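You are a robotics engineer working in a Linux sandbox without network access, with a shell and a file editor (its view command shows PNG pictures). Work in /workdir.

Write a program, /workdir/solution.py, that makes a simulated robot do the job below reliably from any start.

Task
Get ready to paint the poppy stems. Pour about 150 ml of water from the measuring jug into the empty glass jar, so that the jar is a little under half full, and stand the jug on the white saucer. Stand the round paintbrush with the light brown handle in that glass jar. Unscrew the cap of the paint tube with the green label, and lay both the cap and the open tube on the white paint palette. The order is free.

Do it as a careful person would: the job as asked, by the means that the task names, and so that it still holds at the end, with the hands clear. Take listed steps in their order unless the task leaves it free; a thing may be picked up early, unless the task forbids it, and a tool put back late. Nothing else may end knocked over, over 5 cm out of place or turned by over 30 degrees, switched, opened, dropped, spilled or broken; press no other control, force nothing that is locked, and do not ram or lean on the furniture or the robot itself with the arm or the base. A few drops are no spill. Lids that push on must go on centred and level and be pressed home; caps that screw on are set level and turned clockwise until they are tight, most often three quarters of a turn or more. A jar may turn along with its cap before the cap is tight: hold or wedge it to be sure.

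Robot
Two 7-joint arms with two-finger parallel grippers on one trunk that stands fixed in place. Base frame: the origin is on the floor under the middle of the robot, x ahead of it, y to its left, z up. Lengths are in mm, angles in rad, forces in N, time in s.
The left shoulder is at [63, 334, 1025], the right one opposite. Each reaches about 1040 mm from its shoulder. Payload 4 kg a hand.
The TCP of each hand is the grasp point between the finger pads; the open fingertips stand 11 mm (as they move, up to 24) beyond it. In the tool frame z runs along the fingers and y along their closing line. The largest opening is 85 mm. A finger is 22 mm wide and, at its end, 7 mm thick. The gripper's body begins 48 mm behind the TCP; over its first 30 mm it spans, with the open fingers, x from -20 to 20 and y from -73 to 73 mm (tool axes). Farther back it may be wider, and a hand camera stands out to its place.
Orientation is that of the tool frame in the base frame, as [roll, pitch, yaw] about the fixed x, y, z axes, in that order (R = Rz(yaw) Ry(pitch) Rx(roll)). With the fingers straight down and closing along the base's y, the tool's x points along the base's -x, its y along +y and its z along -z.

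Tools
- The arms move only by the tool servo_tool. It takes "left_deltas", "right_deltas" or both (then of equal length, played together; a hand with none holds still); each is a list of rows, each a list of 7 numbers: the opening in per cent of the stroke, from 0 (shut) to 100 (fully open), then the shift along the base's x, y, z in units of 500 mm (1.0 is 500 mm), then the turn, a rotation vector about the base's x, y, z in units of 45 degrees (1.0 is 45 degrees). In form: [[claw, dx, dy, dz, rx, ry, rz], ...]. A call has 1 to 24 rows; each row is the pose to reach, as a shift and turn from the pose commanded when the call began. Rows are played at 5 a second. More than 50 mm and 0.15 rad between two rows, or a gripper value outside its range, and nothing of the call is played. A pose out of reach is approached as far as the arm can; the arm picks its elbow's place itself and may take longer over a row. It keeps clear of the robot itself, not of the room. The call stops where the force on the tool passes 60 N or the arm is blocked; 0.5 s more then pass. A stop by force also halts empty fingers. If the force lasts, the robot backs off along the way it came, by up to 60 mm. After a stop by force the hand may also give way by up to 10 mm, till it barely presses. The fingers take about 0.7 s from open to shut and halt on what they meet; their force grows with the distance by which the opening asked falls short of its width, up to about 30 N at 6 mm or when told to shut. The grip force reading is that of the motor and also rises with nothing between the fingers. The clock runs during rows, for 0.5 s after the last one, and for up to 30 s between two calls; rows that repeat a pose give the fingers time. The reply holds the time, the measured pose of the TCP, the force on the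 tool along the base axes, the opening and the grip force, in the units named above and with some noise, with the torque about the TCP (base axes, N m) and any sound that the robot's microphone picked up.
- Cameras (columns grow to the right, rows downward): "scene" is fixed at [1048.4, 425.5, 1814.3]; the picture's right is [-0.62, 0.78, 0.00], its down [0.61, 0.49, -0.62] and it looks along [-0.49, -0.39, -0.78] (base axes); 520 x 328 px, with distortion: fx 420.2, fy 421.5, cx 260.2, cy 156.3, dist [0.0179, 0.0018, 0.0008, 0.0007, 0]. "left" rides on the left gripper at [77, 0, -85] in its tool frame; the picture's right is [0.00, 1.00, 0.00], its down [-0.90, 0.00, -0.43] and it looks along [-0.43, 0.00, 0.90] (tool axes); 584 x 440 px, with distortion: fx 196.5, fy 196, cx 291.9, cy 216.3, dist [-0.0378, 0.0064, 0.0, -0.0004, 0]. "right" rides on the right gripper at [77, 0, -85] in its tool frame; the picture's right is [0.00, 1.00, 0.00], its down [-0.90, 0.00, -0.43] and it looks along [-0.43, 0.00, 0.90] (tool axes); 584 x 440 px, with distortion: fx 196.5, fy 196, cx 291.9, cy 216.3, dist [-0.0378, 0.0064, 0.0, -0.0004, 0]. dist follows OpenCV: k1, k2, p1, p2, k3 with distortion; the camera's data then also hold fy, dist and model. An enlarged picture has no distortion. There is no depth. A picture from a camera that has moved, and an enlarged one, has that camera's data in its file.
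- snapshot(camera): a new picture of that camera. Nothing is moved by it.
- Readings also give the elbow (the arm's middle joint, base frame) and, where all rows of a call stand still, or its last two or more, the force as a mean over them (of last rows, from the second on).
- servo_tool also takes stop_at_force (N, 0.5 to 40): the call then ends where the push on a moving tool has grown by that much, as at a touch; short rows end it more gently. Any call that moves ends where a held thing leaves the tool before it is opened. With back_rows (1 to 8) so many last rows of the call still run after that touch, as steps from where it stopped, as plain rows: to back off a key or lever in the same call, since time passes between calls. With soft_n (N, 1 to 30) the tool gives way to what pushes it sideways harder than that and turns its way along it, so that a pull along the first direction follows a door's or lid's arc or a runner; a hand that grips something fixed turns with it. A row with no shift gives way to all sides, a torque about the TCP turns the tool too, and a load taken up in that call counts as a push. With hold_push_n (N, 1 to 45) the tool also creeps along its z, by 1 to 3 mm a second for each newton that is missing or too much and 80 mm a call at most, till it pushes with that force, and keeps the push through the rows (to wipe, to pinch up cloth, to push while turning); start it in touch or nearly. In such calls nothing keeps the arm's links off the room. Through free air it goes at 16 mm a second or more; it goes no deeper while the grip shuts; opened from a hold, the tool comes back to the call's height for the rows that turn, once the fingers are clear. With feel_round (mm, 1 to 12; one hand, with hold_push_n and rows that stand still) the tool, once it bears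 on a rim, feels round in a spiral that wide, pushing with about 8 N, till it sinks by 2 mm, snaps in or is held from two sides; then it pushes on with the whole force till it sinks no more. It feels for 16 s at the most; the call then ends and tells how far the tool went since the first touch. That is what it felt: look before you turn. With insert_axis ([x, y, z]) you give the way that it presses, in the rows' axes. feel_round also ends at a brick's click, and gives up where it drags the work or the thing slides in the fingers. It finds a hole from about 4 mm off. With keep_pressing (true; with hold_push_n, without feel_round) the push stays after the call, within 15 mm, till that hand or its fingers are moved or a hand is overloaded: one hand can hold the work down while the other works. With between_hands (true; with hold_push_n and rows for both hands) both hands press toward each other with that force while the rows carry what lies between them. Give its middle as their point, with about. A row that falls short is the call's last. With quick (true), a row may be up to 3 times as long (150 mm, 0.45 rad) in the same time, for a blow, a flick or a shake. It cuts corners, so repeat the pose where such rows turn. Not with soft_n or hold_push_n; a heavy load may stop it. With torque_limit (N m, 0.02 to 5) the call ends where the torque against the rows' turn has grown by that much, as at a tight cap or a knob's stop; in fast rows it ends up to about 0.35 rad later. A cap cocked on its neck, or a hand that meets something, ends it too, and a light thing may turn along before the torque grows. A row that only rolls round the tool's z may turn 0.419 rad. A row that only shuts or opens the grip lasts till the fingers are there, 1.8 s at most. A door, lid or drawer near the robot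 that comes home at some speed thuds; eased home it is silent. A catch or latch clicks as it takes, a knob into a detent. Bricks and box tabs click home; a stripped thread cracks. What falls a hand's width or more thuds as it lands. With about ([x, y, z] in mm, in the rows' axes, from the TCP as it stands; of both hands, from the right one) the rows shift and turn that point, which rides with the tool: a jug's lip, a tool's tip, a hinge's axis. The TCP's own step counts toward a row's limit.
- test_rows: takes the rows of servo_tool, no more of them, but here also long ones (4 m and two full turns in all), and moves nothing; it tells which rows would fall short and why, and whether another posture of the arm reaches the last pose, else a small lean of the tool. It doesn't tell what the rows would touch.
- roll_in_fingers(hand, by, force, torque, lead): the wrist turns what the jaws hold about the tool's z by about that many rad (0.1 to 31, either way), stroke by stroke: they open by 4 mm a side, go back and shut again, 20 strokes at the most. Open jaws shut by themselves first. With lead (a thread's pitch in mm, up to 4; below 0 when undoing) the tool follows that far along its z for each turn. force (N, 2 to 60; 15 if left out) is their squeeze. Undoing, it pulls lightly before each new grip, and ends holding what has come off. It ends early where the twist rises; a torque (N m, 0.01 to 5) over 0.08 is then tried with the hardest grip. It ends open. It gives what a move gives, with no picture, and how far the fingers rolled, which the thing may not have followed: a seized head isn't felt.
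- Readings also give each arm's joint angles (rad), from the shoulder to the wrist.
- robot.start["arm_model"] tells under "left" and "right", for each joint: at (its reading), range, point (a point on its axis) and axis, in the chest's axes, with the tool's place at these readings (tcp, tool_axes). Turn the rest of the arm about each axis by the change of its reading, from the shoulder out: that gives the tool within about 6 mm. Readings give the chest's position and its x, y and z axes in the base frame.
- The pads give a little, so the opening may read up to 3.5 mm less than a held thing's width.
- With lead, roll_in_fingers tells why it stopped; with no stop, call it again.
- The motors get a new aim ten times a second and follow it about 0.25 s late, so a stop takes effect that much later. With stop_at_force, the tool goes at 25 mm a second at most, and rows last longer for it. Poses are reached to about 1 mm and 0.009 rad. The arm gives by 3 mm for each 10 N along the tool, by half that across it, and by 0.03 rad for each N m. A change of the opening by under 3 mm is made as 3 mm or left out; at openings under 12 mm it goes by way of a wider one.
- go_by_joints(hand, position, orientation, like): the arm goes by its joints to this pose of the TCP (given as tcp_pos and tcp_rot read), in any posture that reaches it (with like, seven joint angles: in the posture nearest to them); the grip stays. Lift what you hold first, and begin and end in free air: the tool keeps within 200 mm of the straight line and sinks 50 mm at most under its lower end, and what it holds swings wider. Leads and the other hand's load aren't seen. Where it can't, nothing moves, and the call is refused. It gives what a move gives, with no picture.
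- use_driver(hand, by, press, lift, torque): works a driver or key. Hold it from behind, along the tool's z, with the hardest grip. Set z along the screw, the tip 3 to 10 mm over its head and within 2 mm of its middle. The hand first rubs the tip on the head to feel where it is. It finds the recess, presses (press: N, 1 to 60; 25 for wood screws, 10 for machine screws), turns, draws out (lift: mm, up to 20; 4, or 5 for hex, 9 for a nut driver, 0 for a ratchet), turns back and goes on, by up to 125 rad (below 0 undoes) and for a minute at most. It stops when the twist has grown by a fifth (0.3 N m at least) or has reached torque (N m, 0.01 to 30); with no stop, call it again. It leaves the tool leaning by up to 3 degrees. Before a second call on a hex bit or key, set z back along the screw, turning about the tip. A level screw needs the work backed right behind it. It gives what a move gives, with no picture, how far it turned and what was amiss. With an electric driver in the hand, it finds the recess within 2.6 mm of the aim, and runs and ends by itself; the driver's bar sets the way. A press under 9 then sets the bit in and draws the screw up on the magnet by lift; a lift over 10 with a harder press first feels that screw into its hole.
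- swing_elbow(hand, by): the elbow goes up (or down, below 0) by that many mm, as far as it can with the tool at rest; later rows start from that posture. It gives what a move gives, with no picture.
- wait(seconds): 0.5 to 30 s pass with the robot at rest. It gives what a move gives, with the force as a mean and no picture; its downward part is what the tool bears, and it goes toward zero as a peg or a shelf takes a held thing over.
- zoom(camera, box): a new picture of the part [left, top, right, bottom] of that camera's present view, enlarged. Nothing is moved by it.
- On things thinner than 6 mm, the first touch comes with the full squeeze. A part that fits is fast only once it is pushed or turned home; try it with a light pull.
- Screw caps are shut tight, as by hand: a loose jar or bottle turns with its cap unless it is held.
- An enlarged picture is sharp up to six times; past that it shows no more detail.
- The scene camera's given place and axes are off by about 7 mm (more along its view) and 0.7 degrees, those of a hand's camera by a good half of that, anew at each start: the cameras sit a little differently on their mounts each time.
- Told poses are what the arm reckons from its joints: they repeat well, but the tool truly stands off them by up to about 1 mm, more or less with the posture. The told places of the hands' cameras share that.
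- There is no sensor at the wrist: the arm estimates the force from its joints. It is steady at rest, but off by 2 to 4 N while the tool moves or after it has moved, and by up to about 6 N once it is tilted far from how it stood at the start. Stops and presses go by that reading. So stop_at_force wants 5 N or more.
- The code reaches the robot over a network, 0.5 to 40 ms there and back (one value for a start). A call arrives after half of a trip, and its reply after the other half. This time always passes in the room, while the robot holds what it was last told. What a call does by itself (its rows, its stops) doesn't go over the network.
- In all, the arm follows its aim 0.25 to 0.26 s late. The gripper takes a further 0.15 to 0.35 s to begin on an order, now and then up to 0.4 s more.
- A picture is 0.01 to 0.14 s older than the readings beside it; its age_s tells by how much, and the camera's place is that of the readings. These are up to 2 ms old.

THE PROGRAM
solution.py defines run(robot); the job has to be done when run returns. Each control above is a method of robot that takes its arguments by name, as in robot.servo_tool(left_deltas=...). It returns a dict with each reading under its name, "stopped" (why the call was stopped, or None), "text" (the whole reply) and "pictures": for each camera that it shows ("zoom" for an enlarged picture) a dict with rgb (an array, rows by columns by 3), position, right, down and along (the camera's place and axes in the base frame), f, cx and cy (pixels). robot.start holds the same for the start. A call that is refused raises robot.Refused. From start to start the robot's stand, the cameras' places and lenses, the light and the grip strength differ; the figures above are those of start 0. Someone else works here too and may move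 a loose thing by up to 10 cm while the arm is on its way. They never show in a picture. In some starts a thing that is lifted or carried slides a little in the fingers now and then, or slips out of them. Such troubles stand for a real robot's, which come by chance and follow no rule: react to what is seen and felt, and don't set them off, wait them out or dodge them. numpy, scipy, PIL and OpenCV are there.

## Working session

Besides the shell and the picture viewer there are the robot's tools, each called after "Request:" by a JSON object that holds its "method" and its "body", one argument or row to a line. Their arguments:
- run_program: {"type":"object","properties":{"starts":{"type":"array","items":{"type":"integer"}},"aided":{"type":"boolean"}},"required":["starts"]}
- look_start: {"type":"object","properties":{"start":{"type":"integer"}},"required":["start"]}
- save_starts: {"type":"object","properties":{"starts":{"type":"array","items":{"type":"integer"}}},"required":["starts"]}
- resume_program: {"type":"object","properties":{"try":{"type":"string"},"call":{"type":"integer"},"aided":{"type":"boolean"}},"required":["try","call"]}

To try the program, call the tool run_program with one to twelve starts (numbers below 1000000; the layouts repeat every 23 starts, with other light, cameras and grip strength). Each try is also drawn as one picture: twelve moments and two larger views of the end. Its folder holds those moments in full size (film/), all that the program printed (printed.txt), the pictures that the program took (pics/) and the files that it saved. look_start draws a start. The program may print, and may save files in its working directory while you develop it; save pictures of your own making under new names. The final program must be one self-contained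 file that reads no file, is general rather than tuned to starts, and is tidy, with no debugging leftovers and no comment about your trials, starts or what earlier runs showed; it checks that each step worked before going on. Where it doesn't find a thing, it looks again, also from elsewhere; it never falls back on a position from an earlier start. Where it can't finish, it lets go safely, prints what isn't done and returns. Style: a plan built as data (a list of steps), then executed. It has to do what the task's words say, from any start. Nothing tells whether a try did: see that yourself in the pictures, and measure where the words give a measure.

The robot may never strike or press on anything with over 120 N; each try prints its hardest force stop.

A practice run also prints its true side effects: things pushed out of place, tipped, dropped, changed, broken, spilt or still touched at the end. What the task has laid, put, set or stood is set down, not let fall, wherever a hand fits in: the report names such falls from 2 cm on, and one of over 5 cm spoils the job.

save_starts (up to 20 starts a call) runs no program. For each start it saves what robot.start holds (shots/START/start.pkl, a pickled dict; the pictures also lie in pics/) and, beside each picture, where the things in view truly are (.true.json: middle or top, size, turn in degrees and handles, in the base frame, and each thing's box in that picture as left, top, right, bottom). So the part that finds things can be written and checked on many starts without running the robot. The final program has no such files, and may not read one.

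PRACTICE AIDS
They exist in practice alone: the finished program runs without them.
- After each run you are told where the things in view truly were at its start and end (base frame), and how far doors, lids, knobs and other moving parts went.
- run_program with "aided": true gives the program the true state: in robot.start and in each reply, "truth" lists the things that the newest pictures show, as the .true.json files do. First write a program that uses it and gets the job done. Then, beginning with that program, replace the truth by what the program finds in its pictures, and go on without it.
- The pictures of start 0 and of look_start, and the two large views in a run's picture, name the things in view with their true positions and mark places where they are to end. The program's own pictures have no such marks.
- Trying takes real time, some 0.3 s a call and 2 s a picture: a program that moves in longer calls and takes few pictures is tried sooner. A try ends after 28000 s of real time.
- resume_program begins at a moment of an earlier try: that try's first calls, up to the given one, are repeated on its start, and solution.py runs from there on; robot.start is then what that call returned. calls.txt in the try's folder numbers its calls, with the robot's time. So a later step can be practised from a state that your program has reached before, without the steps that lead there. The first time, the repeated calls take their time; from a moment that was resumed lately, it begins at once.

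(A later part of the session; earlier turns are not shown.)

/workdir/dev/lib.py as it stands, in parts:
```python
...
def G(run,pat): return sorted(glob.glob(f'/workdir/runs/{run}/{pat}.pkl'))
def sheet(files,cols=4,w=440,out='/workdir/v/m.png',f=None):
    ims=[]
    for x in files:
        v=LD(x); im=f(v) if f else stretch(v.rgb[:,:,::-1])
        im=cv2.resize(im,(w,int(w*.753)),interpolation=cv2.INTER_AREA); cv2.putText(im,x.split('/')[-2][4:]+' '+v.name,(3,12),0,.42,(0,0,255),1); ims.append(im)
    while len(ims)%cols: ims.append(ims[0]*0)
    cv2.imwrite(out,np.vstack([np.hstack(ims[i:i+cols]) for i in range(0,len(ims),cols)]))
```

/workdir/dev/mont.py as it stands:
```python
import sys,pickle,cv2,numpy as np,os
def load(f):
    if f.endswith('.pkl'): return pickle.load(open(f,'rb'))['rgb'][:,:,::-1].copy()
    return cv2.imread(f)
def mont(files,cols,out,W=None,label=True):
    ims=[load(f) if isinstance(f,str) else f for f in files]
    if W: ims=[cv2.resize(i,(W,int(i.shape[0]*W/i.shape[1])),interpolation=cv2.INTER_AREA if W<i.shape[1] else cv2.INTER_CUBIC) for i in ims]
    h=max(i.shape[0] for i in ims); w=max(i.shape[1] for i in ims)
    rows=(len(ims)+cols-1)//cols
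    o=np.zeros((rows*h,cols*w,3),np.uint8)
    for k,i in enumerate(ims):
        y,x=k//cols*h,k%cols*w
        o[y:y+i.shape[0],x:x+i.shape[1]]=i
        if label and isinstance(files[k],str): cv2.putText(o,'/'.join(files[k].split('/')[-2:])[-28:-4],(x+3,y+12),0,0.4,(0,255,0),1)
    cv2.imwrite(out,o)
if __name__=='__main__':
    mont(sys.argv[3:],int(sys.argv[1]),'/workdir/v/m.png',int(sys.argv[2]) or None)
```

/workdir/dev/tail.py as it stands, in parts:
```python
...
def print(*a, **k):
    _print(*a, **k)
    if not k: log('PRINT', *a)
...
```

Request:
{"method": "run_program", "body": {
  "starts": [1001,2002,3003,4004,5005,6006,7007,8008,9009,10010,11011,12012],
  "aided": false
}}

```text
start 1001: the program ran to its end; ended at 500 s after 203 calls; force stops 0; side effects: none; picture: runs/046_start1001/film.png
truly, at the start (base frame, mm): measuring jug middle [530.0, -345.0, 822.0], turned -90.0 degrees; glass jar middle [590.0, -210.0, 802.0], turned -90.0 degrees; saucer middle [730.0, -460.0, 760.0], turned -90.0 degrees; round paintbrush middle [528.0, -76.0, 769.0], turned 168.0 degrees; sap green paint tube middle [461.0, -193.0, 757.0], turned 1.0 degrees; paint palette middle [467.0, 316.0, 765.0], turned -84.0 degrees; tube cap middle [460.0, -154.0, 759.0], turned 1.0 degrees; poppy page middle [539.0, 19.0, 765.0], turned to -0.0 degrees (shut 0.0, open 160.0); sketchbook middle [533.0, 30.0, 761.0], turned -61.0 degrees
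truly, at the end (base frame, mm): measuring jug middle [719.0, -448.0, 834.0], turned 135.0 degrees; glass jar middle [590.0, -210.0, 802.0], turned -90.0 degrees; saucer middle [729.0, -459.0, 760.0], turned -90.0 degrees; round paintbrush middle [594.0, -201.0, 825.0], turned -41.0 degrees; sap green paint tube middle [525.0, 254.0, 768.0], turned -37.0 degrees; paint palette middle [467.0, 316.0, 765.0], turned -84.0 degrees; tube cap middle [523.0, 352.0, 766.0], turned 90.0 degrees; palette lid middle [466.0, 312.0, 754.0], turned -84.0 degrees; pencil sketch middle [514.0, 591.0, 750.0], its own corners [[397.0, 730.0, 751.0], [422.0, 434.0, 750.0], [631.0, 452.0, 750.0], [606.0, 748.0, 750.0]], 100% lying open; poppy study card middle [700.0, -280.0, 750.0], turned -86.0 degrees
truly, parts that move: poppy page turns from 0 (shut) to 160 (open) degrees: -0 at the start, -0 to -0 on the way, -0 at the end; brass hook turns from 0 (shut) to 80 (open) degrees: 80 at the start, 80 to 80 on the way, 80 at the end; bamboo slats turns from 62 (shut) to 0 (open) degrees: 62.3 at the start, 62.3 to 62.3 on the way, 62.3 at the end; bamboo slats turns from 30 (shut) to 0 (open) degrees: 2.3 at the start, 2.3 to 2.3 on the way, 2.3 at the end; bamboo slats turns from 115 (shut) to 0 (open) degrees: 115.5 at the start, 115.5 to 115.5 on the way, 115.5 at the end; bamboo slats turns from 30 (shut) to 0 (open) degrees: -0 at the start, -0 to -0 on the way, -0 at the end; bamboo slats turns from 30 (shut) to 0 (open) degrees: 0 at the start, 0 to 0 on the way, 0 at the end; bamboo slats turns from 115 (shut) to 0 (open) degrees: 115.5 at the start, 115.5 to 115.5 on the way, 115.5 at the end
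All done.

start 2002: the program ran to its end; ended at 496 s after 200 calls; force stops 0; side effects: none; picture: runs/046_start2002/film.png
truly, at the start (base frame, mm): measuring jug middle [530.0, -345.0, 822.0], turned -90.0 degrees; glass jar middle [590.0, -210.0, 802.0], turned -90.0 degrees; saucer middle [730.0, -460.0, 760.0], turned -90.0 degrees; round paintbrush middle [528.0, -76.0, 769.0], turned 168.0 degrees; sap green paint tube middle [461.0, -193.0, 757.0], turned 1.0 degrees; paint palette middle [467.0, 316.0, 765.0], turned -84.0 degrees; poppy page middle [539.0, 19.0, 765.0], turned to -0.0 degrees (shut 0.0, open 160.0); sketchbook middle [533.0, 30.0, 761.0], turned -61.0 degrees; violet paint tube middle [712.0, 125.0, 760.0], turned 6.0 degrees; terracotta water pot middle [695.0, 230.0, 795.0], turned -90.0 degrees; mauve paint tube middle [748.0, 105.0, 767.0], turned -51.0 degrees; orange paint tube middle [737.0, 55.0, 754.0], turned -82.0 degrees; cobalt blue paint tube middle [739.0, 128.0, 765.0], turned -41.0 degrees; tube cap middle [754.0, 83.0, 760.0], turned 97.0 degrees; lemon yellow paint tube middle [752.0, 44.0, 757.0], turned -80.0 degrees; wooden paint box middle [749.0, 124.0, 765.0], turned -84.0 degrees
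truly, at the end (base frame, mm): measuring jug middle [719.0, -450.0, 834.0], turned 135.0 degrees; glass jar middle [590.0, -210.0, 802.0], turned -90.0 degrees; saucer middle [730.0, -460.0, 760.0], turned -90.0 degrees; round paintbrush middle [594.0, -201.0, 825.0], turned -33.0 degrees; sap green paint tube middle [529.0, 258.0, 768.0], turned -38.0 degrees; paint palette middle [467.0, 316.0, 765.0], turned -84.0 degrees; tube cap middle [520.0, 354.0, 766.0], turned 90.0 degrees; palette lid middle [466.0, 312.0, 754.0], turned -84.0 degrees; pencil sketch middle [514.0, 591.0, 750.0], its own corners [[397.0, 730.0, 751.0], [422.0, 434.0, 750.0], [631.0, 452.0, 750.0], [606.0, 748.0, 750.0]], 100% lying open; poppy study card middle [700.0, -280.0, 750.0], turned -86.0 degrees
truly, parts that move: poppy page turns from 0 (shut) to 160 (open) degrees: -0 at the start, -0 to -0 on the way, -0 at the end; brass hook turns from 0 (shut) to 80 (open) degrees: 80 at the start, 80 to 80 on the way, 80 at the end; bamboo slats turns from 62 (shut) to 0 (open) degrees: 62.3 at the start, 62.3 to 62.3 on the way, 62.3 at the end; bamboo slats turns from 115 (shut) to 0 (open) degrees: 115.5 at the start, 115.5 to 115.5 on the way, 115.5 at the end; bamboo slats turns from 30 (shut) to 0 (open) degrees: 2.3 at the start, 2.3 to 2.3 on the way, 2.3 at the end; bamboo slats turns from 62 (shut) to 0 (open) degrees: 62.3 at the start, 62.3 to 62.3 on the way, 62.3 at the end; bamboo slats turns from 30 (shut) to 0 (open) degrees: -0 at the start, -0 to -0 on the way, -0 at the end; bamboo slats turns from 30 (shut) to 0 (open) degrees: 0 at the start, 0 to 0 on the way, 0 at the end
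All done.

start 3003: the program ran to its end; ended at 503 s after 203 calls; force stops 0; side effects: none; picture: runs/046_start3003/film.png
truly, at the start (base frame, mm): measuring jug middle [530.0, -295.0, 822.0], turned -90.0 degrees; glass jar middle [590.0, -160.0, 802.0], turned -90.0 degrees; saucer middle [730.0, -410.0, 760.0], turned -90.0 degrees; round paintbrush middle [528.0, -26.0, 769.0], turned 168.0 degrees; sap green paint tube middle [461.0, -143.0, 757.0], turned 1.0 degrees; paint palette middle [467.0, 366.0, 765.0], turned -84.0 degrees; poppy page middle [539.0, 69.0, 765.0], turned to -0.0 degrees (shut 0.0, open 160.0); sketchbook middle [533.0, 80.0, 761.0], turned -61.0 degrees; tube cap middle [460.0, -104.0, 759.0], turned 1.0 degrees; violet paint tube middle [712.0, 175.0, 760.0], turned 6.0 degrees; orange paint tube middle [737.0, 105.0, 754.0], turned -82.0 degrees; terracotta water pot middle [695.0, 280.0, 795.0], turned -90.0 degrees; palette lid middle [466.0, 362.0, 754.0], turned -84.0 degrees; mauve paint tube middle [748.0, 155.0, 767.0], turned -51.0 degrees; cobalt blue paint tube middle [739.0, 178.0, 765.0], turned -41.0 degrees
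truly, at the end (base frame, mm): measuring jug middle [719.0, -399.0, 834.0], turned 134.0 degrees; glass jar middle [590.0, -160.0, 802.0], turned -90.0 degrees; saucer middle [729.0, -410.0, 760.0], turned -90.0 degrees; round paintbrush middle [594.0, -151.0, 825.0], turned -31.0 degrees; sap green paint tube middle [527.0, 304.0, 768.0], turned -37.0 degrees; paint palette middle [467.0, 366.0, 765.0], turned -84.0 degrees; tube cap middle [522.0, 402.0, 766.0], turned 90.0 degrees; palette lid middle [466.0, 362.0, 754.0], turned -84.0 degrees; pencil sketch middle [514.0, 641.0, 750.0], its own corners [[397.0, 780.0, 751.0], [422.0, 484.0, 750.0], [631.0, 502.0, 750.0], [606.0, 798.0, 750.0]], 100% lying open; terracotta water pot middle [695.0, 280.0, 795.0], turned -90.0 degrees
truly, parts that move: poppy page turns from 0 (shut) to 160 (open) degrees: -0 at the start, -0 to -0 on the way, -0 at the end; brass hook turns from 0 (shut) to 80 (open) degrees: 80 at the start, 80 to 80 on the way, 80 at the end; bamboo slats turns from 62 (shut) to 0 (open) degrees: 62.3 at the start, 62.3 to 62.3 on the way, 62.3 at the end; bamboo slats turns from 115 (shut) to 0 (open) degrees: 115.5 at the start, 115.5 to 115.5 on the way, 115.5 at the end; bamboo slats turns from 30 (shut) to 0 (open) degrees: 2.3 at the start, 2.3 to 2.3 on the way, 2.3 at the end; bamboo slats turns from 30 (shut) to 0 (open) degrees: -0 at the start, -0 to -0 on the way, -0 at the end; bamboo slats turns from 30 (shut) to 0 (open) degrees: 0 at the start, 0 to 0 on the way, 0 at the end; bamboo slats turns from 34 (shut) to 0 (open) degrees: 33.7 at the start, 33.7 to 33.7 on the way, 33.7 at the end
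All done.

start 4004: the program ran to its end; ended at 494 s after 196 calls; force stops 0; side effects: none; picture: runs/046_start4004/film.png
truly, at the start (base frame, mm): measuring jug middle [530.0, -295.0, 822.0], turned -90.0 degrees; glass jar middle [590.0, -160.0, 802.0], turned -90.0 degrees; saucer middle [730.0, -410.0, 760.0], turned -90.0 degrees; round paintbrush middle [528.0, -26.0, 769.0], turned 168.0 degrees; sap green paint tube middle [461.0, -143.0, 757.0], turned 1.0 degrees; paint palette middle [467.0, 366.0, 765.0], turned -84.0 degrees; tube cap middle [460.0, -104.0, 759.0], turned 1.0 degrees; poppy page middle [539.0, 69.0, 765.0], turned to -0.0 degrees (shut 0.0, open 160.0); sketchbook middle [533.0, 80.0, 761.0], turned -61.0 degrees
truly, at the end (base frame, mm): measuring jug middle [718.0, -399.0, 834.0], turned 135.0 degrees; glass jar middle [590.0, -160.0, 802.0], turned -90.0 degrees; saucer middle [730.0, -410.0, 760.0], turned -89.0 degrees; round paintbrush middle [593.0, -151.0, 825.0], turned -32.0 degrees; sap green paint tube middle [526.0, 308.0, 768.0], turned -35.0 degrees; paint palette middle [467.0, 366.0, 765.0], turned -84.0 degrees; tube cap middle [525.0, 405.0, 766.0], turned 90.0 degrees; palette lid middle [466.0, 362.0, 754.0], turned -84.0 degrees; pencil sketch middle [514.0, 641.0, 750.0], its own corners [[397.0, 780.0, 751.0], [422.0, 484.0, 750.0], [631.0, 502.0, 750.0], [606.0, 798.0, 750.0]], 100% lying open; terracotta water pot middle [695.0, 280.0, 795.0], turned -90.0 degrees
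truly, parts that move: poppy page turns from 0 (shut) to 160 (open) degrees: -0 at the start, -0 to -0 on the way, -0 at the end; brass hook turns from 0 (shut) to 80 (open) degrees: 80 at the start, 80 to 80 on the way, 80 at the end; wooden paint box lid turns from 0 (shut) to 112 (open) degrees: 112 at the start, 112 to 112 on the way, 112 at the end; bamboo slats turns from 62 (shut) to 0 (open) degrees: 62.3 at the start, 62.3 to 62.3 on the way, 62.3 at the end; bamboo slats turns from 115 (shut) to 0 (open) degrees: 115.5 at the start, 115.5 to 115.5 on the way, 115.5 at the end; bamboo slats turns from 30 (shut) to 0 (open) degrees: 2.3 at the start, 2.3 to 2.3 on the way, 2.3 at the end; bamboo slats turns from 30 (shut) to 0 (open) degrees: -0 at the start, -0 to -0 on the way, -0 at the end; bamboo slats turns from 115 (shut) to 0 (open) degrees: 115.5 at the start, 115.5 to 115.5 on the way, 115.5 at the end
All done.

start 5005: the program ran to its end; ended at 496 s after 196 calls; force stops 0; side effects: none; picture: runs/046_start5005/film.png
truly, at the start (base frame, mm): measuring jug middle [530.0, -345.0, 822.0], turned -90.0 degrees; glass jar middle [590.0, -210.0, 802.0], turned -90.0 degrees; saucer middle [730.0, -460.0, 760.0], turned -90.0 degrees; round paintbrush middle [528.0, -76.0, 769.0], turned 168.0 degrees; sap green paint tube middle [461.0, -193.0, 757.0], turned 1.0 degrees; paint palette middle [467.0, 316.0, 765.0], turned -84.0 degrees; poppy page middle [539.0, 19.0, 765.0], turned to -0.0 degrees (shut 0.0, open 160.0); sketchbook middle [533.0, 30.0, 761.0], turned -61.0 degrees; violet paint tube middle [712.0, 125.0, 760.0], turned 6.0 degrees; tube cap middle [460.0, -154.0, 759.0], turned 1.0 degrees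; orange paint tube middle [737.0, 55.0, 754.0], turned -82.0 degrees; mauve paint tube middle [748.0, 105.0, 767.0], turned -51.0 degrees; cobalt blue paint tube middle [739.0, 128.0, 765.0], turned -41.0 degrees; lemon yellow paint tube middle [752.0, 44.0, 757.0], turned -80.0 degrees; tube cap middle [754.0, 83.0, 760.0], turned 97.0 degrees; terracotta water pot middle [695.0, 230.0, 795.0], turned -90.0 degrees
truly, at the end (base frame, mm): measuring jug middle [718.0, -450.0, 834.0], turned 136.0 degrees; glass jar middle [590.0, -210.0, 802.0], turned -90.0 degrees; saucer middle [729.0, -460.0, 760.0], turned -90.0 degrees; round paintbrush middle [594.0, -202.0, 825.0], turned -35.0 degrees; sap green paint tube middle [527.0, 257.0, 768.0], turned -37.0 degrees; paint palette middle [467.0, 316.0, 765.0], turned -84.0 degrees; tube cap middle [518.0, 354.0, 766.0], turned 90.0 degrees; palette lid middle [466.0, 312.0, 754.0], turned -84.0 degrees; pencil sketch middle [514.0, 591.0, 750.0], its own corners [[397.0, 730.0, 751.0], [422.0, 434.0, 750.0], [631.0, 452.0, 750.0], [606.0, 748.0, 750.0]], 100% lying open; poppy study card middle [700.0, -280.0, 750.0], turned -86.0 degrees
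truly, parts that move: poppy page turns from 0 (shut) to 160 (open) degrees: -0 at the start, -0 to -0 on the way, -0 at the end; brass hook turns from 0 (shut) to 80 (open) degrees: 80 at the start, 80 to 80 on the way, 80 at the end; bamboo slats turns from 115 (shut) to 0 (open) degrees: 115.5 at the start, 115.5 to 115.5 on the way, 115.5 at the end; bamboo slats turns from 62 (shut) to 0 (open) degrees: 62.3 at the start, 62.3 to 62.3 on the way, 62.3 at the end; bamboo slats turns from 30 (shut) to 0 (open) degrees: 2.3 at the start, 2.3 to 2.3 on the way, 2.3 at the end; bamboo slats turns from 30 (shut) to 0 (open) degrees: -0 at the start, -0 to -0 on the way, -0 at the end; bamboo slats turns from 62 (shut) to 0 (open) degrees: 62.3 at the start, 62.3 to 62.3 on the way, 62.3 at the end; bamboo slats turns from 30 (shut) to 0 (open) degrees: 0 at the start, 0 to 0 on the way, 0 at the end
All done.

start 6006: the program ran to its end; ended at 858 s after 331 calls; force stops 0; side effects: none; picture: runs/046_start6006/film.png
truly, at the start (base frame, mm): measuring jug middle [580.0, -295.0, 822.0], turned -90.0 degrees; glass jar middle [640.0, -160.0, 802.0], turned -90.0 degrees; saucer middle [780.0, -410.0, 760.0], turned -90.0 degrees; round paintbrush middle [578.0, -26.0, 769.0], turned 168.0 degrees; sap green paint tube middle [511.0, -143.0, 757.0], turned 1.0 degrees; paint palette middle [517.0, 366.0, 765.0], turned -84.0 degrees; poppy page middle [589.0, 69.0, 765.0], turned to -0.0 degrees (shut 0.0, open 160.0); sketchbook middle [583.0, 80.0, 761.0], turned -61.0 degrees; tube cap middle [510.0, -104.0, 759.0], turned 1.0 degrees; palette lid middle [516.0, 362.0, 754.0], turned -84.0 degrees; terracotta water pot middle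 [745.0, 280.0, 795.0], turned -90.0 degrees; violet paint tube middle [762.0, 175.0, 760.0], turned 6.0 degrees
truly, at the end (base frame, mm): measuring jug middle [770.0, -399.0, 834.0], turned 134.0 degrees; glass jar middle [640.0, -160.0, 802.0], turned -90.0 degrees; saucer middle [780.0, -410.0, 760.0], turned -91.0 degrees; round paintbrush middle [642.0, -150.0, 825.0], turned -33.0 degrees; sap green paint tube middle [536.0, 403.0, 768.0], turned 91.0 degrees; paint palette middle [496.0, 364.0, 765.0], turned -84.0 degrees; tube cap middle [574.0, 404.0, 770.0], turned 92.0 degrees; palette lid middle [516.0, 362.0, 754.0], turned -84.0 degrees; pencil sketch middle [564.0, 641.0, 750.0], its own corners [[447.0, 780.0, 751.0], [472.0, 484.0, 750.0], [681.0, 502.0, 750.0], [656.0, 798.0, 750.0]], 100% lying open
truly, parts that move: poppy page turns from 0 (shut) to 160 (open) degrees: -0 at the start, -0 to -0 on the way, -0 at the end; bamboo slats turns from 115 (shut) to 0 (open) degrees: 115.5 at the start, 115.5 to 115.5 on the way, 115.5 at the end; bamboo slats turns from 62 (shut) to 0 (open) degrees: 62.3 at the start, 62.3 to 62.3 on the way, 62.3 at the end; bamboo slats turns from 30 (shut) to 0 (open) degrees: -0 at the start, -0 to -0 on the way, -0 at the end; bamboo slats turns from 30 (shut) to 0 (open) degrees: 2.3 at the start, 2.3 to 2.3 on the way, 2.3 at the end; bamboo slats turns from 115 (shut) to 0 (open) degrees: 115.5 at the start, 115.5 to 115.5 on the way, 115.5 at the end; bamboo slats turns from 30 (shut) to 0 (open) degrees: 0 at the start, 0 to 0 on the way, 0 at the end; bamboo slats turns from 62 (shut) to 0 (open) degrees: 62.3 at the start, 62.3 to 62.3 on the way, 62.3 at the end
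lay_cap: stopped in row 9 (left hand): the held thing left the tool
take_cap: the fingers closed to 0.0 mm, not on the cap
take_cap: the fingers closed to 0.0 mm, not on the cap
take_cap: the fingers closed to 0.0 mm, not on the cap
take_cap: the fingers closed to 0.0 mm, not on the cap
take_cap: the fingers closed to 0.0 mm, not on the cap
take_tube: the paint tube was not found
take_tube: the paint tube was not found
take_tube: the paint tube was not found
take_tube: the paint tube was not found
take_tube: the paint tube was not found
take_tube: the paint tube was not found
Not done: the cap is on the palette; the open tube is on the palette

start 7007: the program ran to its end; ended at 507 s after 205 calls; force stops 0; side effects: none; picture: runs/046_start7007/film.png
truly, at the start (base frame, mm): measuring jug middle [530.0, -295.0, 822.0], turned -90.0 degrees; glass jar middle [590.0, -160.0, 802.0], turned -90.0 degrees; saucer middle [730.0, -410.0, 760.0], turned -90.0 degrees; round paintbrush middle [528.0, -26.0, 769.0], turned 168.0 degrees; sap green paint tube middle [461.0, -143.0, 757.0], turned 1.0 degrees; paint palette middle [467.0, 366.0, 765.0], turned -84.0 degrees; tube cap middle [460.0, -104.0, 759.0], turned 1.0 degrees; poppy page middle [539.0, 69.0, 765.0], turned to -0.0 degrees (shut 0.0, open 160.0)
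truly, at the end (base frame, mm): measuring jug middle [718.0, -399.0, 834.0], turned 135.0 degrees; glass jar middle [590.0, -160.0, 802.0], turned -90.0 degrees; saucer middle [729.0, -410.0, 760.0], turned -90.0 degrees; round paintbrush middle [594.0, -151.0, 825.0], turned -32.0 degrees; sap green paint tube middle [526.0, 307.0, 768.0], turned -36.0 degrees; paint palette middle [467.0, 366.0, 765.0], turned -84.0 degrees; tube cap middle [520.0, 404.0, 766.0], turned 89.0 degrees; palette lid middle [466.0, 362.0, 754.0], turned -84.0 degrees; pencil sketch middle [514.0, 641.0, 750.0], its own corners [[397.0, 780.0, 751.0], [422.0, 484.0, 750.0], [631.0, 502.0, 750.0], [606.0, 798.0, 750.0]], 100% lying open; terracotta water pot middle [695.0, 280.0, 795.0], turned -90.0 degrees
truly, parts that move: poppy page turns from 0 (shut) to 160 (open) degrees: -0 at the start, -0 to -0 on the way, -0 at the end; wooden paint box lid turns from 0 (shut) to 112 (open) degrees: 112 at the start, 112 to 112 on the way, 112 at the end; bamboo slats turns from 62 (shut) to 0 (open) degrees: 62.3 at the start, 62.3 to 62.3 on the way, 62.3 at the end; bamboo slats turns from 115 (shut) to 0 (open) degrees: 115.5 at the start, 115.5 to 115.5 on the way, 115.5 at the end; bamboo slats turns from 30 (shut) to 0 (open) degrees: 2.3 at the start, 2.3 to 2.3 on the way, 2.3 at the end; bamboo slats turns from 30 (shut) to 0 (open) degrees: -0 at the start, -0 to -0 on the way, -0 at the end; bamboo slats turns from 115 (shut) to 0 (open) degrees: 115.5 at the start, 115.5 to 115.5 on the way, 115.5 at the end; bamboo slats turns from 30 (shut) to 0 (open) degrees: 0 at the start, 0 to 0 on the way, 0 at the end
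All done.

start 8008: the program ran to its end; ended at 507 s after 205 calls; force stops 0; side effects: none; picture: runs/046_start8008/film.png
truly, at the start (base frame, mm): measuring jug middle [530.0, -345.0, 822.0], turned -90.0 degrees; glass jar middle [590.0, -210.0, 802.0], turned -90.0 degrees; saucer middle [730.0, -460.0, 760.0], turned -90.0 degrees; round paintbrush middle [528.0, -76.0, 769.0], turned 168.0 degrees; sap green paint tube middle [461.0, -193.0, 757.0], turned 1.0 degrees; paint palette middle [467.0, 316.0, 765.0], turned -84.0 degrees; poppy page middle [539.0, 19.0, 765.0], turned to -0.0 degrees (shut 0.0, open 160.0); sketchbook middle [533.0, 30.0, 761.0], turned -61.0 degrees; tube cap middle [460.0, -154.0, 759.0], turned 1.0 degrees
truly, at the end (base frame, mm): measuring jug middle [719.0, -452.0, 834.0], turned 135.0 degrees; glass jar middle [590.0, -210.0, 802.0], turned -90.0 degrees; saucer middle [730.0, -460.0, 760.0], turned -89.0 degrees; round paintbrush middle [592.0, -200.0, 825.0], turned -33.0 degrees; sap green paint tube middle [528.0, 259.0, 768.0], turned -38.0 degrees; paint palette middle [467.0, 316.0, 765.0], turned -84.0 degrees; tube cap middle [523.0, 355.0, 766.0], turned 90.0 degrees; palette lid middle [466.0, 312.0, 754.0], turned -84.0 degrees; pencil sketch middle [514.0, 591.0, 750.0], its own corners [[397.0, 730.0, 751.0], [422.0, 434.0, 750.0], [631.0, 452.0, 750.0], [606.0, 748.0, 750.0]], 100% lying open; poppy study card middle [700.0, -280.0, 750.0], turned -86.0 degrees
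truly, parts that move: poppy page turns from 0 (shut) to 160 (open) degrees: -0 at the start, -0 to -0 on the way, -0 at the end; brass hook turns from 0 (shut) to 80 (open) degrees: 80 at the start, 80 to 80 on the way, 80 at the end; bamboo slats turns from 115 (shut) to 0 (open) degrees: 115.5 at the start, 115.5 to 115.5 on the way, 115.5 at the end; bamboo slats turns from 62 (shut) to 0 (open) degrees: 62.3 at the start, 62.3 to 62.3 on the way, 62.3 at the end; bamboo slats turns from 30 (shut) to 0 (open) degrees: 2.3 at the start, 2.3 to 2.3 on the way, 2.3 at the end; bamboo slats turns from 30 (shut) to 0 (open) degrees: -0 at the start, -0 to -0 on the way, -0 at the end; bamboo slats turns from 30 (shut) to 0 (open) degrees: 0 at the start, 0 to 0 on the way, 0 at the end; bamboo slats turns from 115 (shut) to 0 (open) degrees: 115.5 at the start, 115.5 to 115.5 on the way, 115.5 at the end
All done.

start 9009: the program ran to its end; ended at 496 s after 196 calls; force stops 0; side effects: none; picture: runs/046_start9009/film.png
truly, at the start (base frame, mm): measuring jug middle [530.0, -345.0, 822.0], turned -90.0 degrees; glass jar middle [590.0, -210.0, 802.0], turned -90.0 degrees; saucer middle [730.0, -460.0, 760.0], turned -90.0 degrees; round paintbrush middle [528.0, -76.0, 769.0], turned 168.0 degrees; sap green paint tube middle [461.0, -193.0, 757.0], turned 1.0 degrees; paint palette middle [467.0, 316.0, 765.0], turned -84.0 degrees; poppy page middle [539.0, 19.0, 765.0], turned to -0.0 degrees (shut 0.0, open 160.0); tube cap middle [460.0, -154.0, 759.0], turned 1.0 degrees; sketchbook middle [533.0, 30.0, 761.0], turned -61.0 degrees
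truly, at the end (base frame, mm): measuring jug middle [718.0, -450.0, 834.0], turned 137.0 degrees; glass jar middle [590.0, -210.0, 802.0], turned -90.0 degrees; saucer middle [729.0, -460.0, 760.0], turned -90.0 degrees; round paintbrush middle [593.0, -201.0, 825.0], turned -31.0 degrees; sap green paint tube middle [528.0, 256.0, 768.0], turned -39.0 degrees; paint palette middle [467.0, 316.0, 765.0], turned -84.0 degrees; tube cap middle [523.0, 353.0, 766.0], turned 90.0 degrees; palette lid middle [466.0, 312.0, 754.0], turned -84.0 degrees; pencil sketch middle [514.0, 591.0, 750.0], its own corners [[397.0, 730.0, 751.0], [422.0, 434.0, 750.0], [631.0, 452.0, 750.0], [606.0, 748.0, 750.0]], 100% lying open; poppy study card middle [700.0, -280.0, 750.0], turned -86.0 degrees
truly, parts that move: poppy page turns from 0 (shut) to 160 (open) degrees: -0 at the start, -0 to -0 on the way, -0 at the end; bamboo slats turns from 115 (shut) to 0 (open) degrees: 115.5 at the start, 115.5 to 115.5 on the way, 115.5 at the end; bamboo slats turns from 62 (shut) to 0 (open) degrees: 62.3 at the start, 62.3 to 62.3 on the way, 62.3 at the end; bamboo slats turns from 30 (shut) to 0 (open) degrees: 2.3 at the start, 2.3 to 2.3 on the way, 2.3 at the end; bamboo slats turns from 62 (shut) to 0 (open) degrees: 62.3 at the start, 62.3 to 62.3 on the way, 62.3 at the end; bamboo slats turns from 30 (shut) to 0 (open) degrees: -0 at the start, -0 to -0 on the way, -0 at the end; bamboo slats turns from 30 (shut) to 0 (open) degrees: 0 at the start, 0 to 0 on the way, 0 at the end; bamboo slats turns from 34 (shut) to 0 (open) degrees: 33.7 at the start, 33.7 to 33.7 on the way, 33.7 at the end
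All done.

start 10010: the program ran to its end; ended at 497 s after 196 calls; force stops 0; side effects: none; picture: runs/046_start10010/film.png
truly, at the start (base frame, mm): measuring jug middle [530.0, -295.0, 822.0], turned -90.0 degrees; glass jar middle [590.0, -160.0, 802.0], turned -90.0 degrees; saucer middle [730.0, -410.0, 760.0], turned -90.0 degrees; round paintbrush middle [528.0, -26.0, 769.0], turned 168.0 degrees; sap green paint tube middle [461.0, -143.0, 757.0], turned 1.0 degrees; paint palette middle [467.0, 366.0, 765.0], turned -84.0 degrees; tube cap middle [460.0, -104.0, 759.0], turned 1.0 degrees
truly, at the end (base frame, mm): measuring jug middle [720.0, -400.0, 834.0], turned 134.0 degrees; glass jar middle [590.0, -160.0, 802.0], turned -90.0 degrees; saucer middle [730.0, -410.0, 760.0], turned -90.0 degrees; round paintbrush middle [592.0, -150.0, 825.0], turned -33.0 degrees; sap green paint tube middle [527.0, 306.0, 768.0], turned -35.0 degrees; paint palette middle [467.0, 366.0, 765.0], turned -84.0 degrees; tube cap middle [524.0, 404.0, 766.0], turned 89.0 degrees; palette lid middle [466.0, 362.0, 754.0], turned -84.0 degrees; pencil sketch middle [514.0, 641.0, 750.0], its own corners [[397.0, 780.0, 751.0], [422.0, 484.0, 750.0], [631.0, 502.0, 750.0], [606.0, 798.0, 750.0]], 100% lying open; terracotta water pot middle [695.0, 280.0, 795.0], turned -90.0 degrees
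truly, parts that move: poppy page turns from 0 (shut) to 160 (open) degrees: -0 at the start, -0 to -0 on the way, -0 at the end; bamboo slats turns from 62 (shut) to 0 (open) degrees: 62.3 at the start, 62.3 to 62.3 on the way, 62.3 at the end; bamboo slats turns from 115 (shut) to 0 (open) degrees: 115.5 at the start, 115.5 to 115.5 on the way, 115.5 at the end; bamboo slats turns from 30 (shut) to 0 (open) degrees: 2.3 at the start, 2.3 to 2.3 on the way, 2.3 at the end; bamboo slats turns from 30 (shut) to 0 (open) degrees: -0 at the start, -0 to -0 on the way, -0 at the end; bamboo slats turns from 30 (shut) to 0 (open) degrees: 0 at the start, 0 to 0 on the way, 0 at the end
All done.

start 11011: the program ran to its end; ended at 502 s after 204 calls; force stops 0; side effects: none; picture: runs/046_start11011/film.png
truly, at the start (base frame, mm): measuring jug middle [530.0, -295.0, 822.0], turned -90.0 degrees; glass jar middle [590.0, -160.0, 802.0], turned -90.0 degrees; saucer middle [730.0, -410.0, 760.0], turned -90.0 degrees; round paintbrush middle [528.0, -26.0, 769.0], turned 168.0 degrees; sap green paint tube middle [461.0, -143.0, 757.0], turned 1.0 degrees; paint palette middle [467.0, 366.0, 765.0], turned -84.0 degrees; tube cap middle [460.0, -104.0, 759.0], turned 1.0 degrees; poppy page middle [539.0, 69.0, 765.0], turned to -0.0 degrees (shut 0.0, open 160.0); sketchbook middle [533.0, 80.0, 761.0], turned -61.0 degrees
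truly, at the end (base frame, mm): measuring jug middle [719.0, -398.0, 834.0], turned 138.0 degrees; glass jar middle [590.0, -160.0, 802.0], turned -90.0 degrees; saucer middle [730.0, -410.0, 760.0], turned -90.0 degrees; round paintbrush middle [594.0, -151.0, 825.0], turned -40.0 degrees; sap green paint tube middle [525.0, 306.0, 768.0], turned -35.0 degrees; paint palette middle [467.0, 366.0, 765.0], turned -84.0 degrees; tube cap middle [521.0, 403.0, 766.0], turned 90.0 degrees; palette lid middle [466.0, 362.0, 754.0], turned -84.0 degrees; pencil sketch middle [514.0, 641.0, 750.0], its own corners [[397.0, 780.0, 751.0], [422.0, 484.0, 750.0], [631.0, 502.0, 750.0], [606.0, 798.0, 750.0]], 100% lying open; terracotta water pot middle [695.0, 280.0, 795.0], turned -90.0 degrees
truly, parts that move: poppy page turns from 0 (shut) to 160 (open) degrees: -0 at the start, -0 to -0 on the way, -0 at the end; brass hook turns from 0 (shut) to 80 (open) degrees: 80 at the start, 80 to 80 on the way, 80 at the end; bamboo slats turns from 62 (shut) to 0 (open) degrees: 62.3 at the start, 62.3 to 62.3 on the way, 62.3 at the end; bamboo slats turns from 115 (shut) to 0 (open) degrees: 115.5 at the start, 115.5 to 115.5 on the way, 115.5 at the end; bamboo slats turns from 30 (shut) to 0 (open) degrees: 2.3 at the start, 2.3 to 2.3 on the way, 2.3 at the end; bamboo slats turns from 30 (shut) to 0 (open) degrees: -0 at the start, -0 to -0 on the way, -0 at the end; bamboo slats turns from 30 (shut) to 0 (open) degrees: 0 at the start, 0 to 0 on the way, 0 at the end; bamboo slats turns from 34 (shut) to 0 (open) degrees: 33.7 at the start, 33.7 to 33.7 on the way, 33.7 at the end
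All done.

start 12012: the program ran to its end; ended at 491 s after 196 calls; force stops 0; side effects: none; picture: runs/046_start12012/film.png
truly, at the start (base frame, mm): measuring jug middle [580.0, -295.0, 822.0], turned -90.0 degrees; glass jar middle [640.0, -160.0, 802.0], turned -90.0 degrees; saucer middle [780.0, -410.0, 760.0], turned -90.0 degrees; round paintbrush middle [578.0, -26.0, 769.0], turned 168.0 degrees; sap green paint tube middle [511.0, -143.0, 757.0], turned 1.0 degrees; paint palette middle [517.0, 366.0, 765.0], turned -84.0 degrees; poppy page middle [589.0, 69.0, 765.0], turned to -0.0 degrees (shut 0.0, open 160.0); sketchbook middle [583.0, 80.0, 761.0], turned -61.0 degrees; tube cap middle [510.0, -104.0, 759.0], turned 1.0 degrees
truly, at the end (base frame, mm): measuring jug middle [769.0, -400.0, 834.0], turned 134.0 degrees; glass jar middle [640.0, -160.0, 802.0], turned -90.0 degrees; saucer middle [780.0, -410.0, 760.0], turned -90.0 degrees; round paintbrush middle [643.0, -151.0, 825.0], turned -35.0 degrees; sap green paint tube middle [577.0, 307.0, 768.0], turned -40.0 degrees; paint palette middle [517.0, 365.0, 765.0], turned -85.0 degrees; tube cap middle [569.0, 404.0, 766.0], turned 89.0 degrees; palette lid middle [516.0, 362.0, 754.0], turned -84.0 degrees; pencil sketch middle [564.0, 641.0, 750.0], its own corners [[447.0, 780.0, 751.0], [472.0, 484.0, 750.0], [681.0, 502.0, 750.0], [656.0, 798.0, 750.0]], 100% lying open
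truly, parts that move: poppy page turns from 0 (shut) to 160 (open) degrees: -0 at the start, -0 to -0 on the way, -0 at the end; bamboo slats turns from 115 (shut) to 0 (open) degrees: 115.5 at the start, 115.5 to 115.5 on the way, 115.5 at the end; bamboo slats turns from 62 (shut) to 0 (open) degrees: 62.3 at the start, 62.3 to 62.3 on the way, 62.3 at the end; bamboo slats turns from 30 (shut) to 0 (open) degrees: -0 at the start, -0 to -0 on the way, -0 at the end; bamboo slats turns from 30 (shut) to 0 (open) degrees: 2.3 at the start, 2.3 to 2.3 on the way, 2.3 at the end; bamboo slats turns from 30 (shut) to 0 (open) degrees: 0 at the start, 0 to 0 on the way, 0 at the end
All done.
```

View /workdir/runs/046_start6006/film.png

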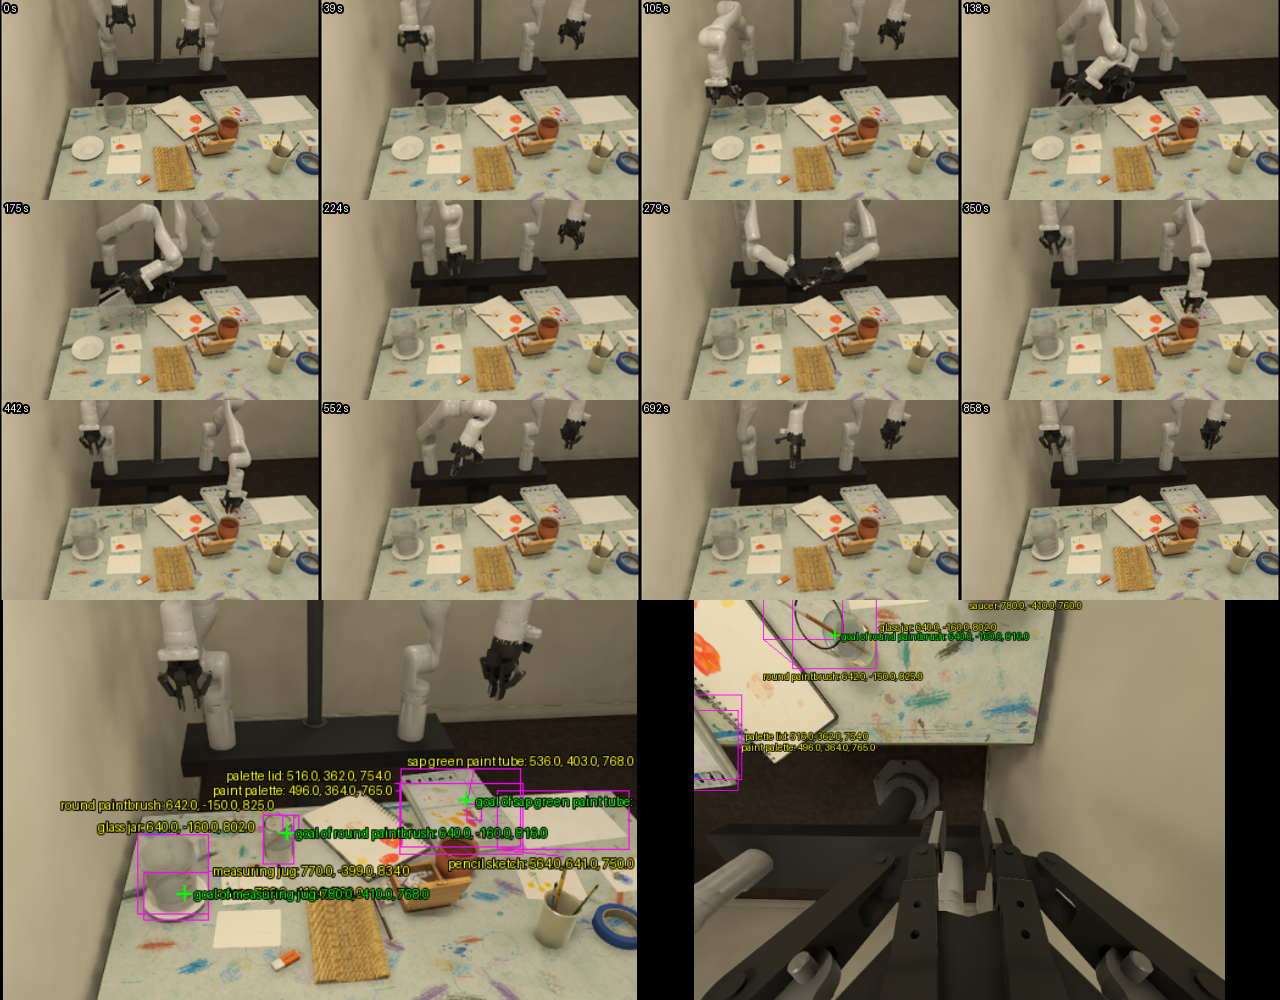

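```bash
cd /workdir && ls runs/046_start6006 runs/046_start6006/film && ls runs/046_start6006/pics | wc -l && sed -n 105,175p runs/046_start6006/calls.txt | cut -c1-200
```

```text
runs/046_start6006:
calls.txt
film
film.png
pics
printed.txt
solution.py

runs/046_start6006/film:
00_0s.png
01_39s.png
02_105s.png
03_138s.png
04_175s.png
05_224s.png
06_279s.png
07_350s.png
08_442s.png
09_552s.png
10_692s.png
11_858s.png
228
105 248.2 s servo_tool
106 250.3 s servo_tool
107 262.4 s go_by_joints
108 263.9 s servo_tool
109 263.9 s zoom
110 263.9 s zoom
111 265.2 s servo_tool
112 267.1 s servo_tool
113 279.3 s roll_in_fingers
114 280.9 s servo_tool
115 283.4 s servo_tool
116 294.2 s go_by_joints
117 294.2 s zoom
118 296.2 s go_by_joints
119 297.5 s servo_tool
120 297.6 s zoom
121 300.0 s servo_tool
122 301.7 s servo_tool
123 303.0 s servo_tool
124 304.0 s servo_tool
125 310.8 s go_by_joints
126 312.7 s servo_tool
127 314.4 s go_by_joints
128 314.5 s zoom
129 318.9 s go_by_joints
130 318.9 s zoom
131 331.4 s go_by_joints
132 331.4 s zoom
133 334.2 s go_by_joints
134 334.2 s zoom
135 336.2 s servo_tool
136 344.1 s go_by_joints
137 346.2 s servo_tool
138 348.0 s servo_tool
139 350.0 s servo_tool
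140 350.9 s servo_tool
141 352.6 s servo_tool
142 354.3 s servo_tool
143 356.4 s servo_tool
144 358.1 s go_by_joints
145 358.2 s zoom
146 362.6 s go_by_joints
147 362.6 s zoom
148 375.1 s go_by_joints
149 375.2 s zoom
150 377.9 s go_by_joints
151 377.9 s zoom
152 379.9 s servo_tool
153 387.8 s go_by_joints
154 389.9 s servo_tool
155 391.6 s servo_tool
156 393.7 s servo_tool
157 394.6 s servo_tool
158 396.5 s servo_tool
159 398.2 s servo_tool
160 400.4 s servo_tool
161 402.1 s go_by_joints
162 402.1 s zoom
163 406.5 s go_by_joints
164 406.5 s zoom
165 419.1 s go_by_joints
166 419.1 s zoom
167 421.8 s go_by_joints
168 421.8 s zoom
169 423.8 s servo_tool
170 431.7 s go_by_joints
171 433.8 s servo_tool
172 435.6 s servo_tool
173 437.7 s servo_tool
174 438.6 s servo_tool
175 440.5 s servo_tool
```

```bash
cd /workdir && ls runs/046_start6006/pics | grep png | sed -n 30,60p | tr '\n' ' '; cd dev; cat > t1.py <<'E'
from lib import *
fs=sorted(glob.glob('/workdir/runs/046_start6006/pics/*.png'))
print(len(fs))
ims=[]
for f in fs[38:54]:
    im=cv2.imread(f); im=cv2.resize(im,(400,301),interpolation=cv2.INTER_AREA); cv2.putText(im,f.split('/')[-1],(3,12),0,.45,(0,0,255),1); ims.append(im)
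cv2.imwrite('/workdir/v/m.png',np.vstack([np.hstack(ims[i:i+4]) for i in range(0,12,4)]))
E
python3 t1.py
```

```text
080_zoom.png 081_zoom.png 082_zoom.png 088_zoom.png 089_zoom.png 095_zoom.png 100_zoom.png 108_zoom.png 110_zoom.png 115_zoom.png 132_zoom.png 133_zoom.png 142_zoom.png 145_zoom.png 154_zoom.png 156_zoom.png 159_zoom.png 161_zoom.png 173_zoom.png 175_zoom.png 178_zoom.png 180_zoom.png 192_zoom.png 194_zoom.png 197_zoom.png 199_zoom.png 211_zoom.png 213_zoom.png 215_zoom.png 218_zoom.png 229_zoom.png 114
```

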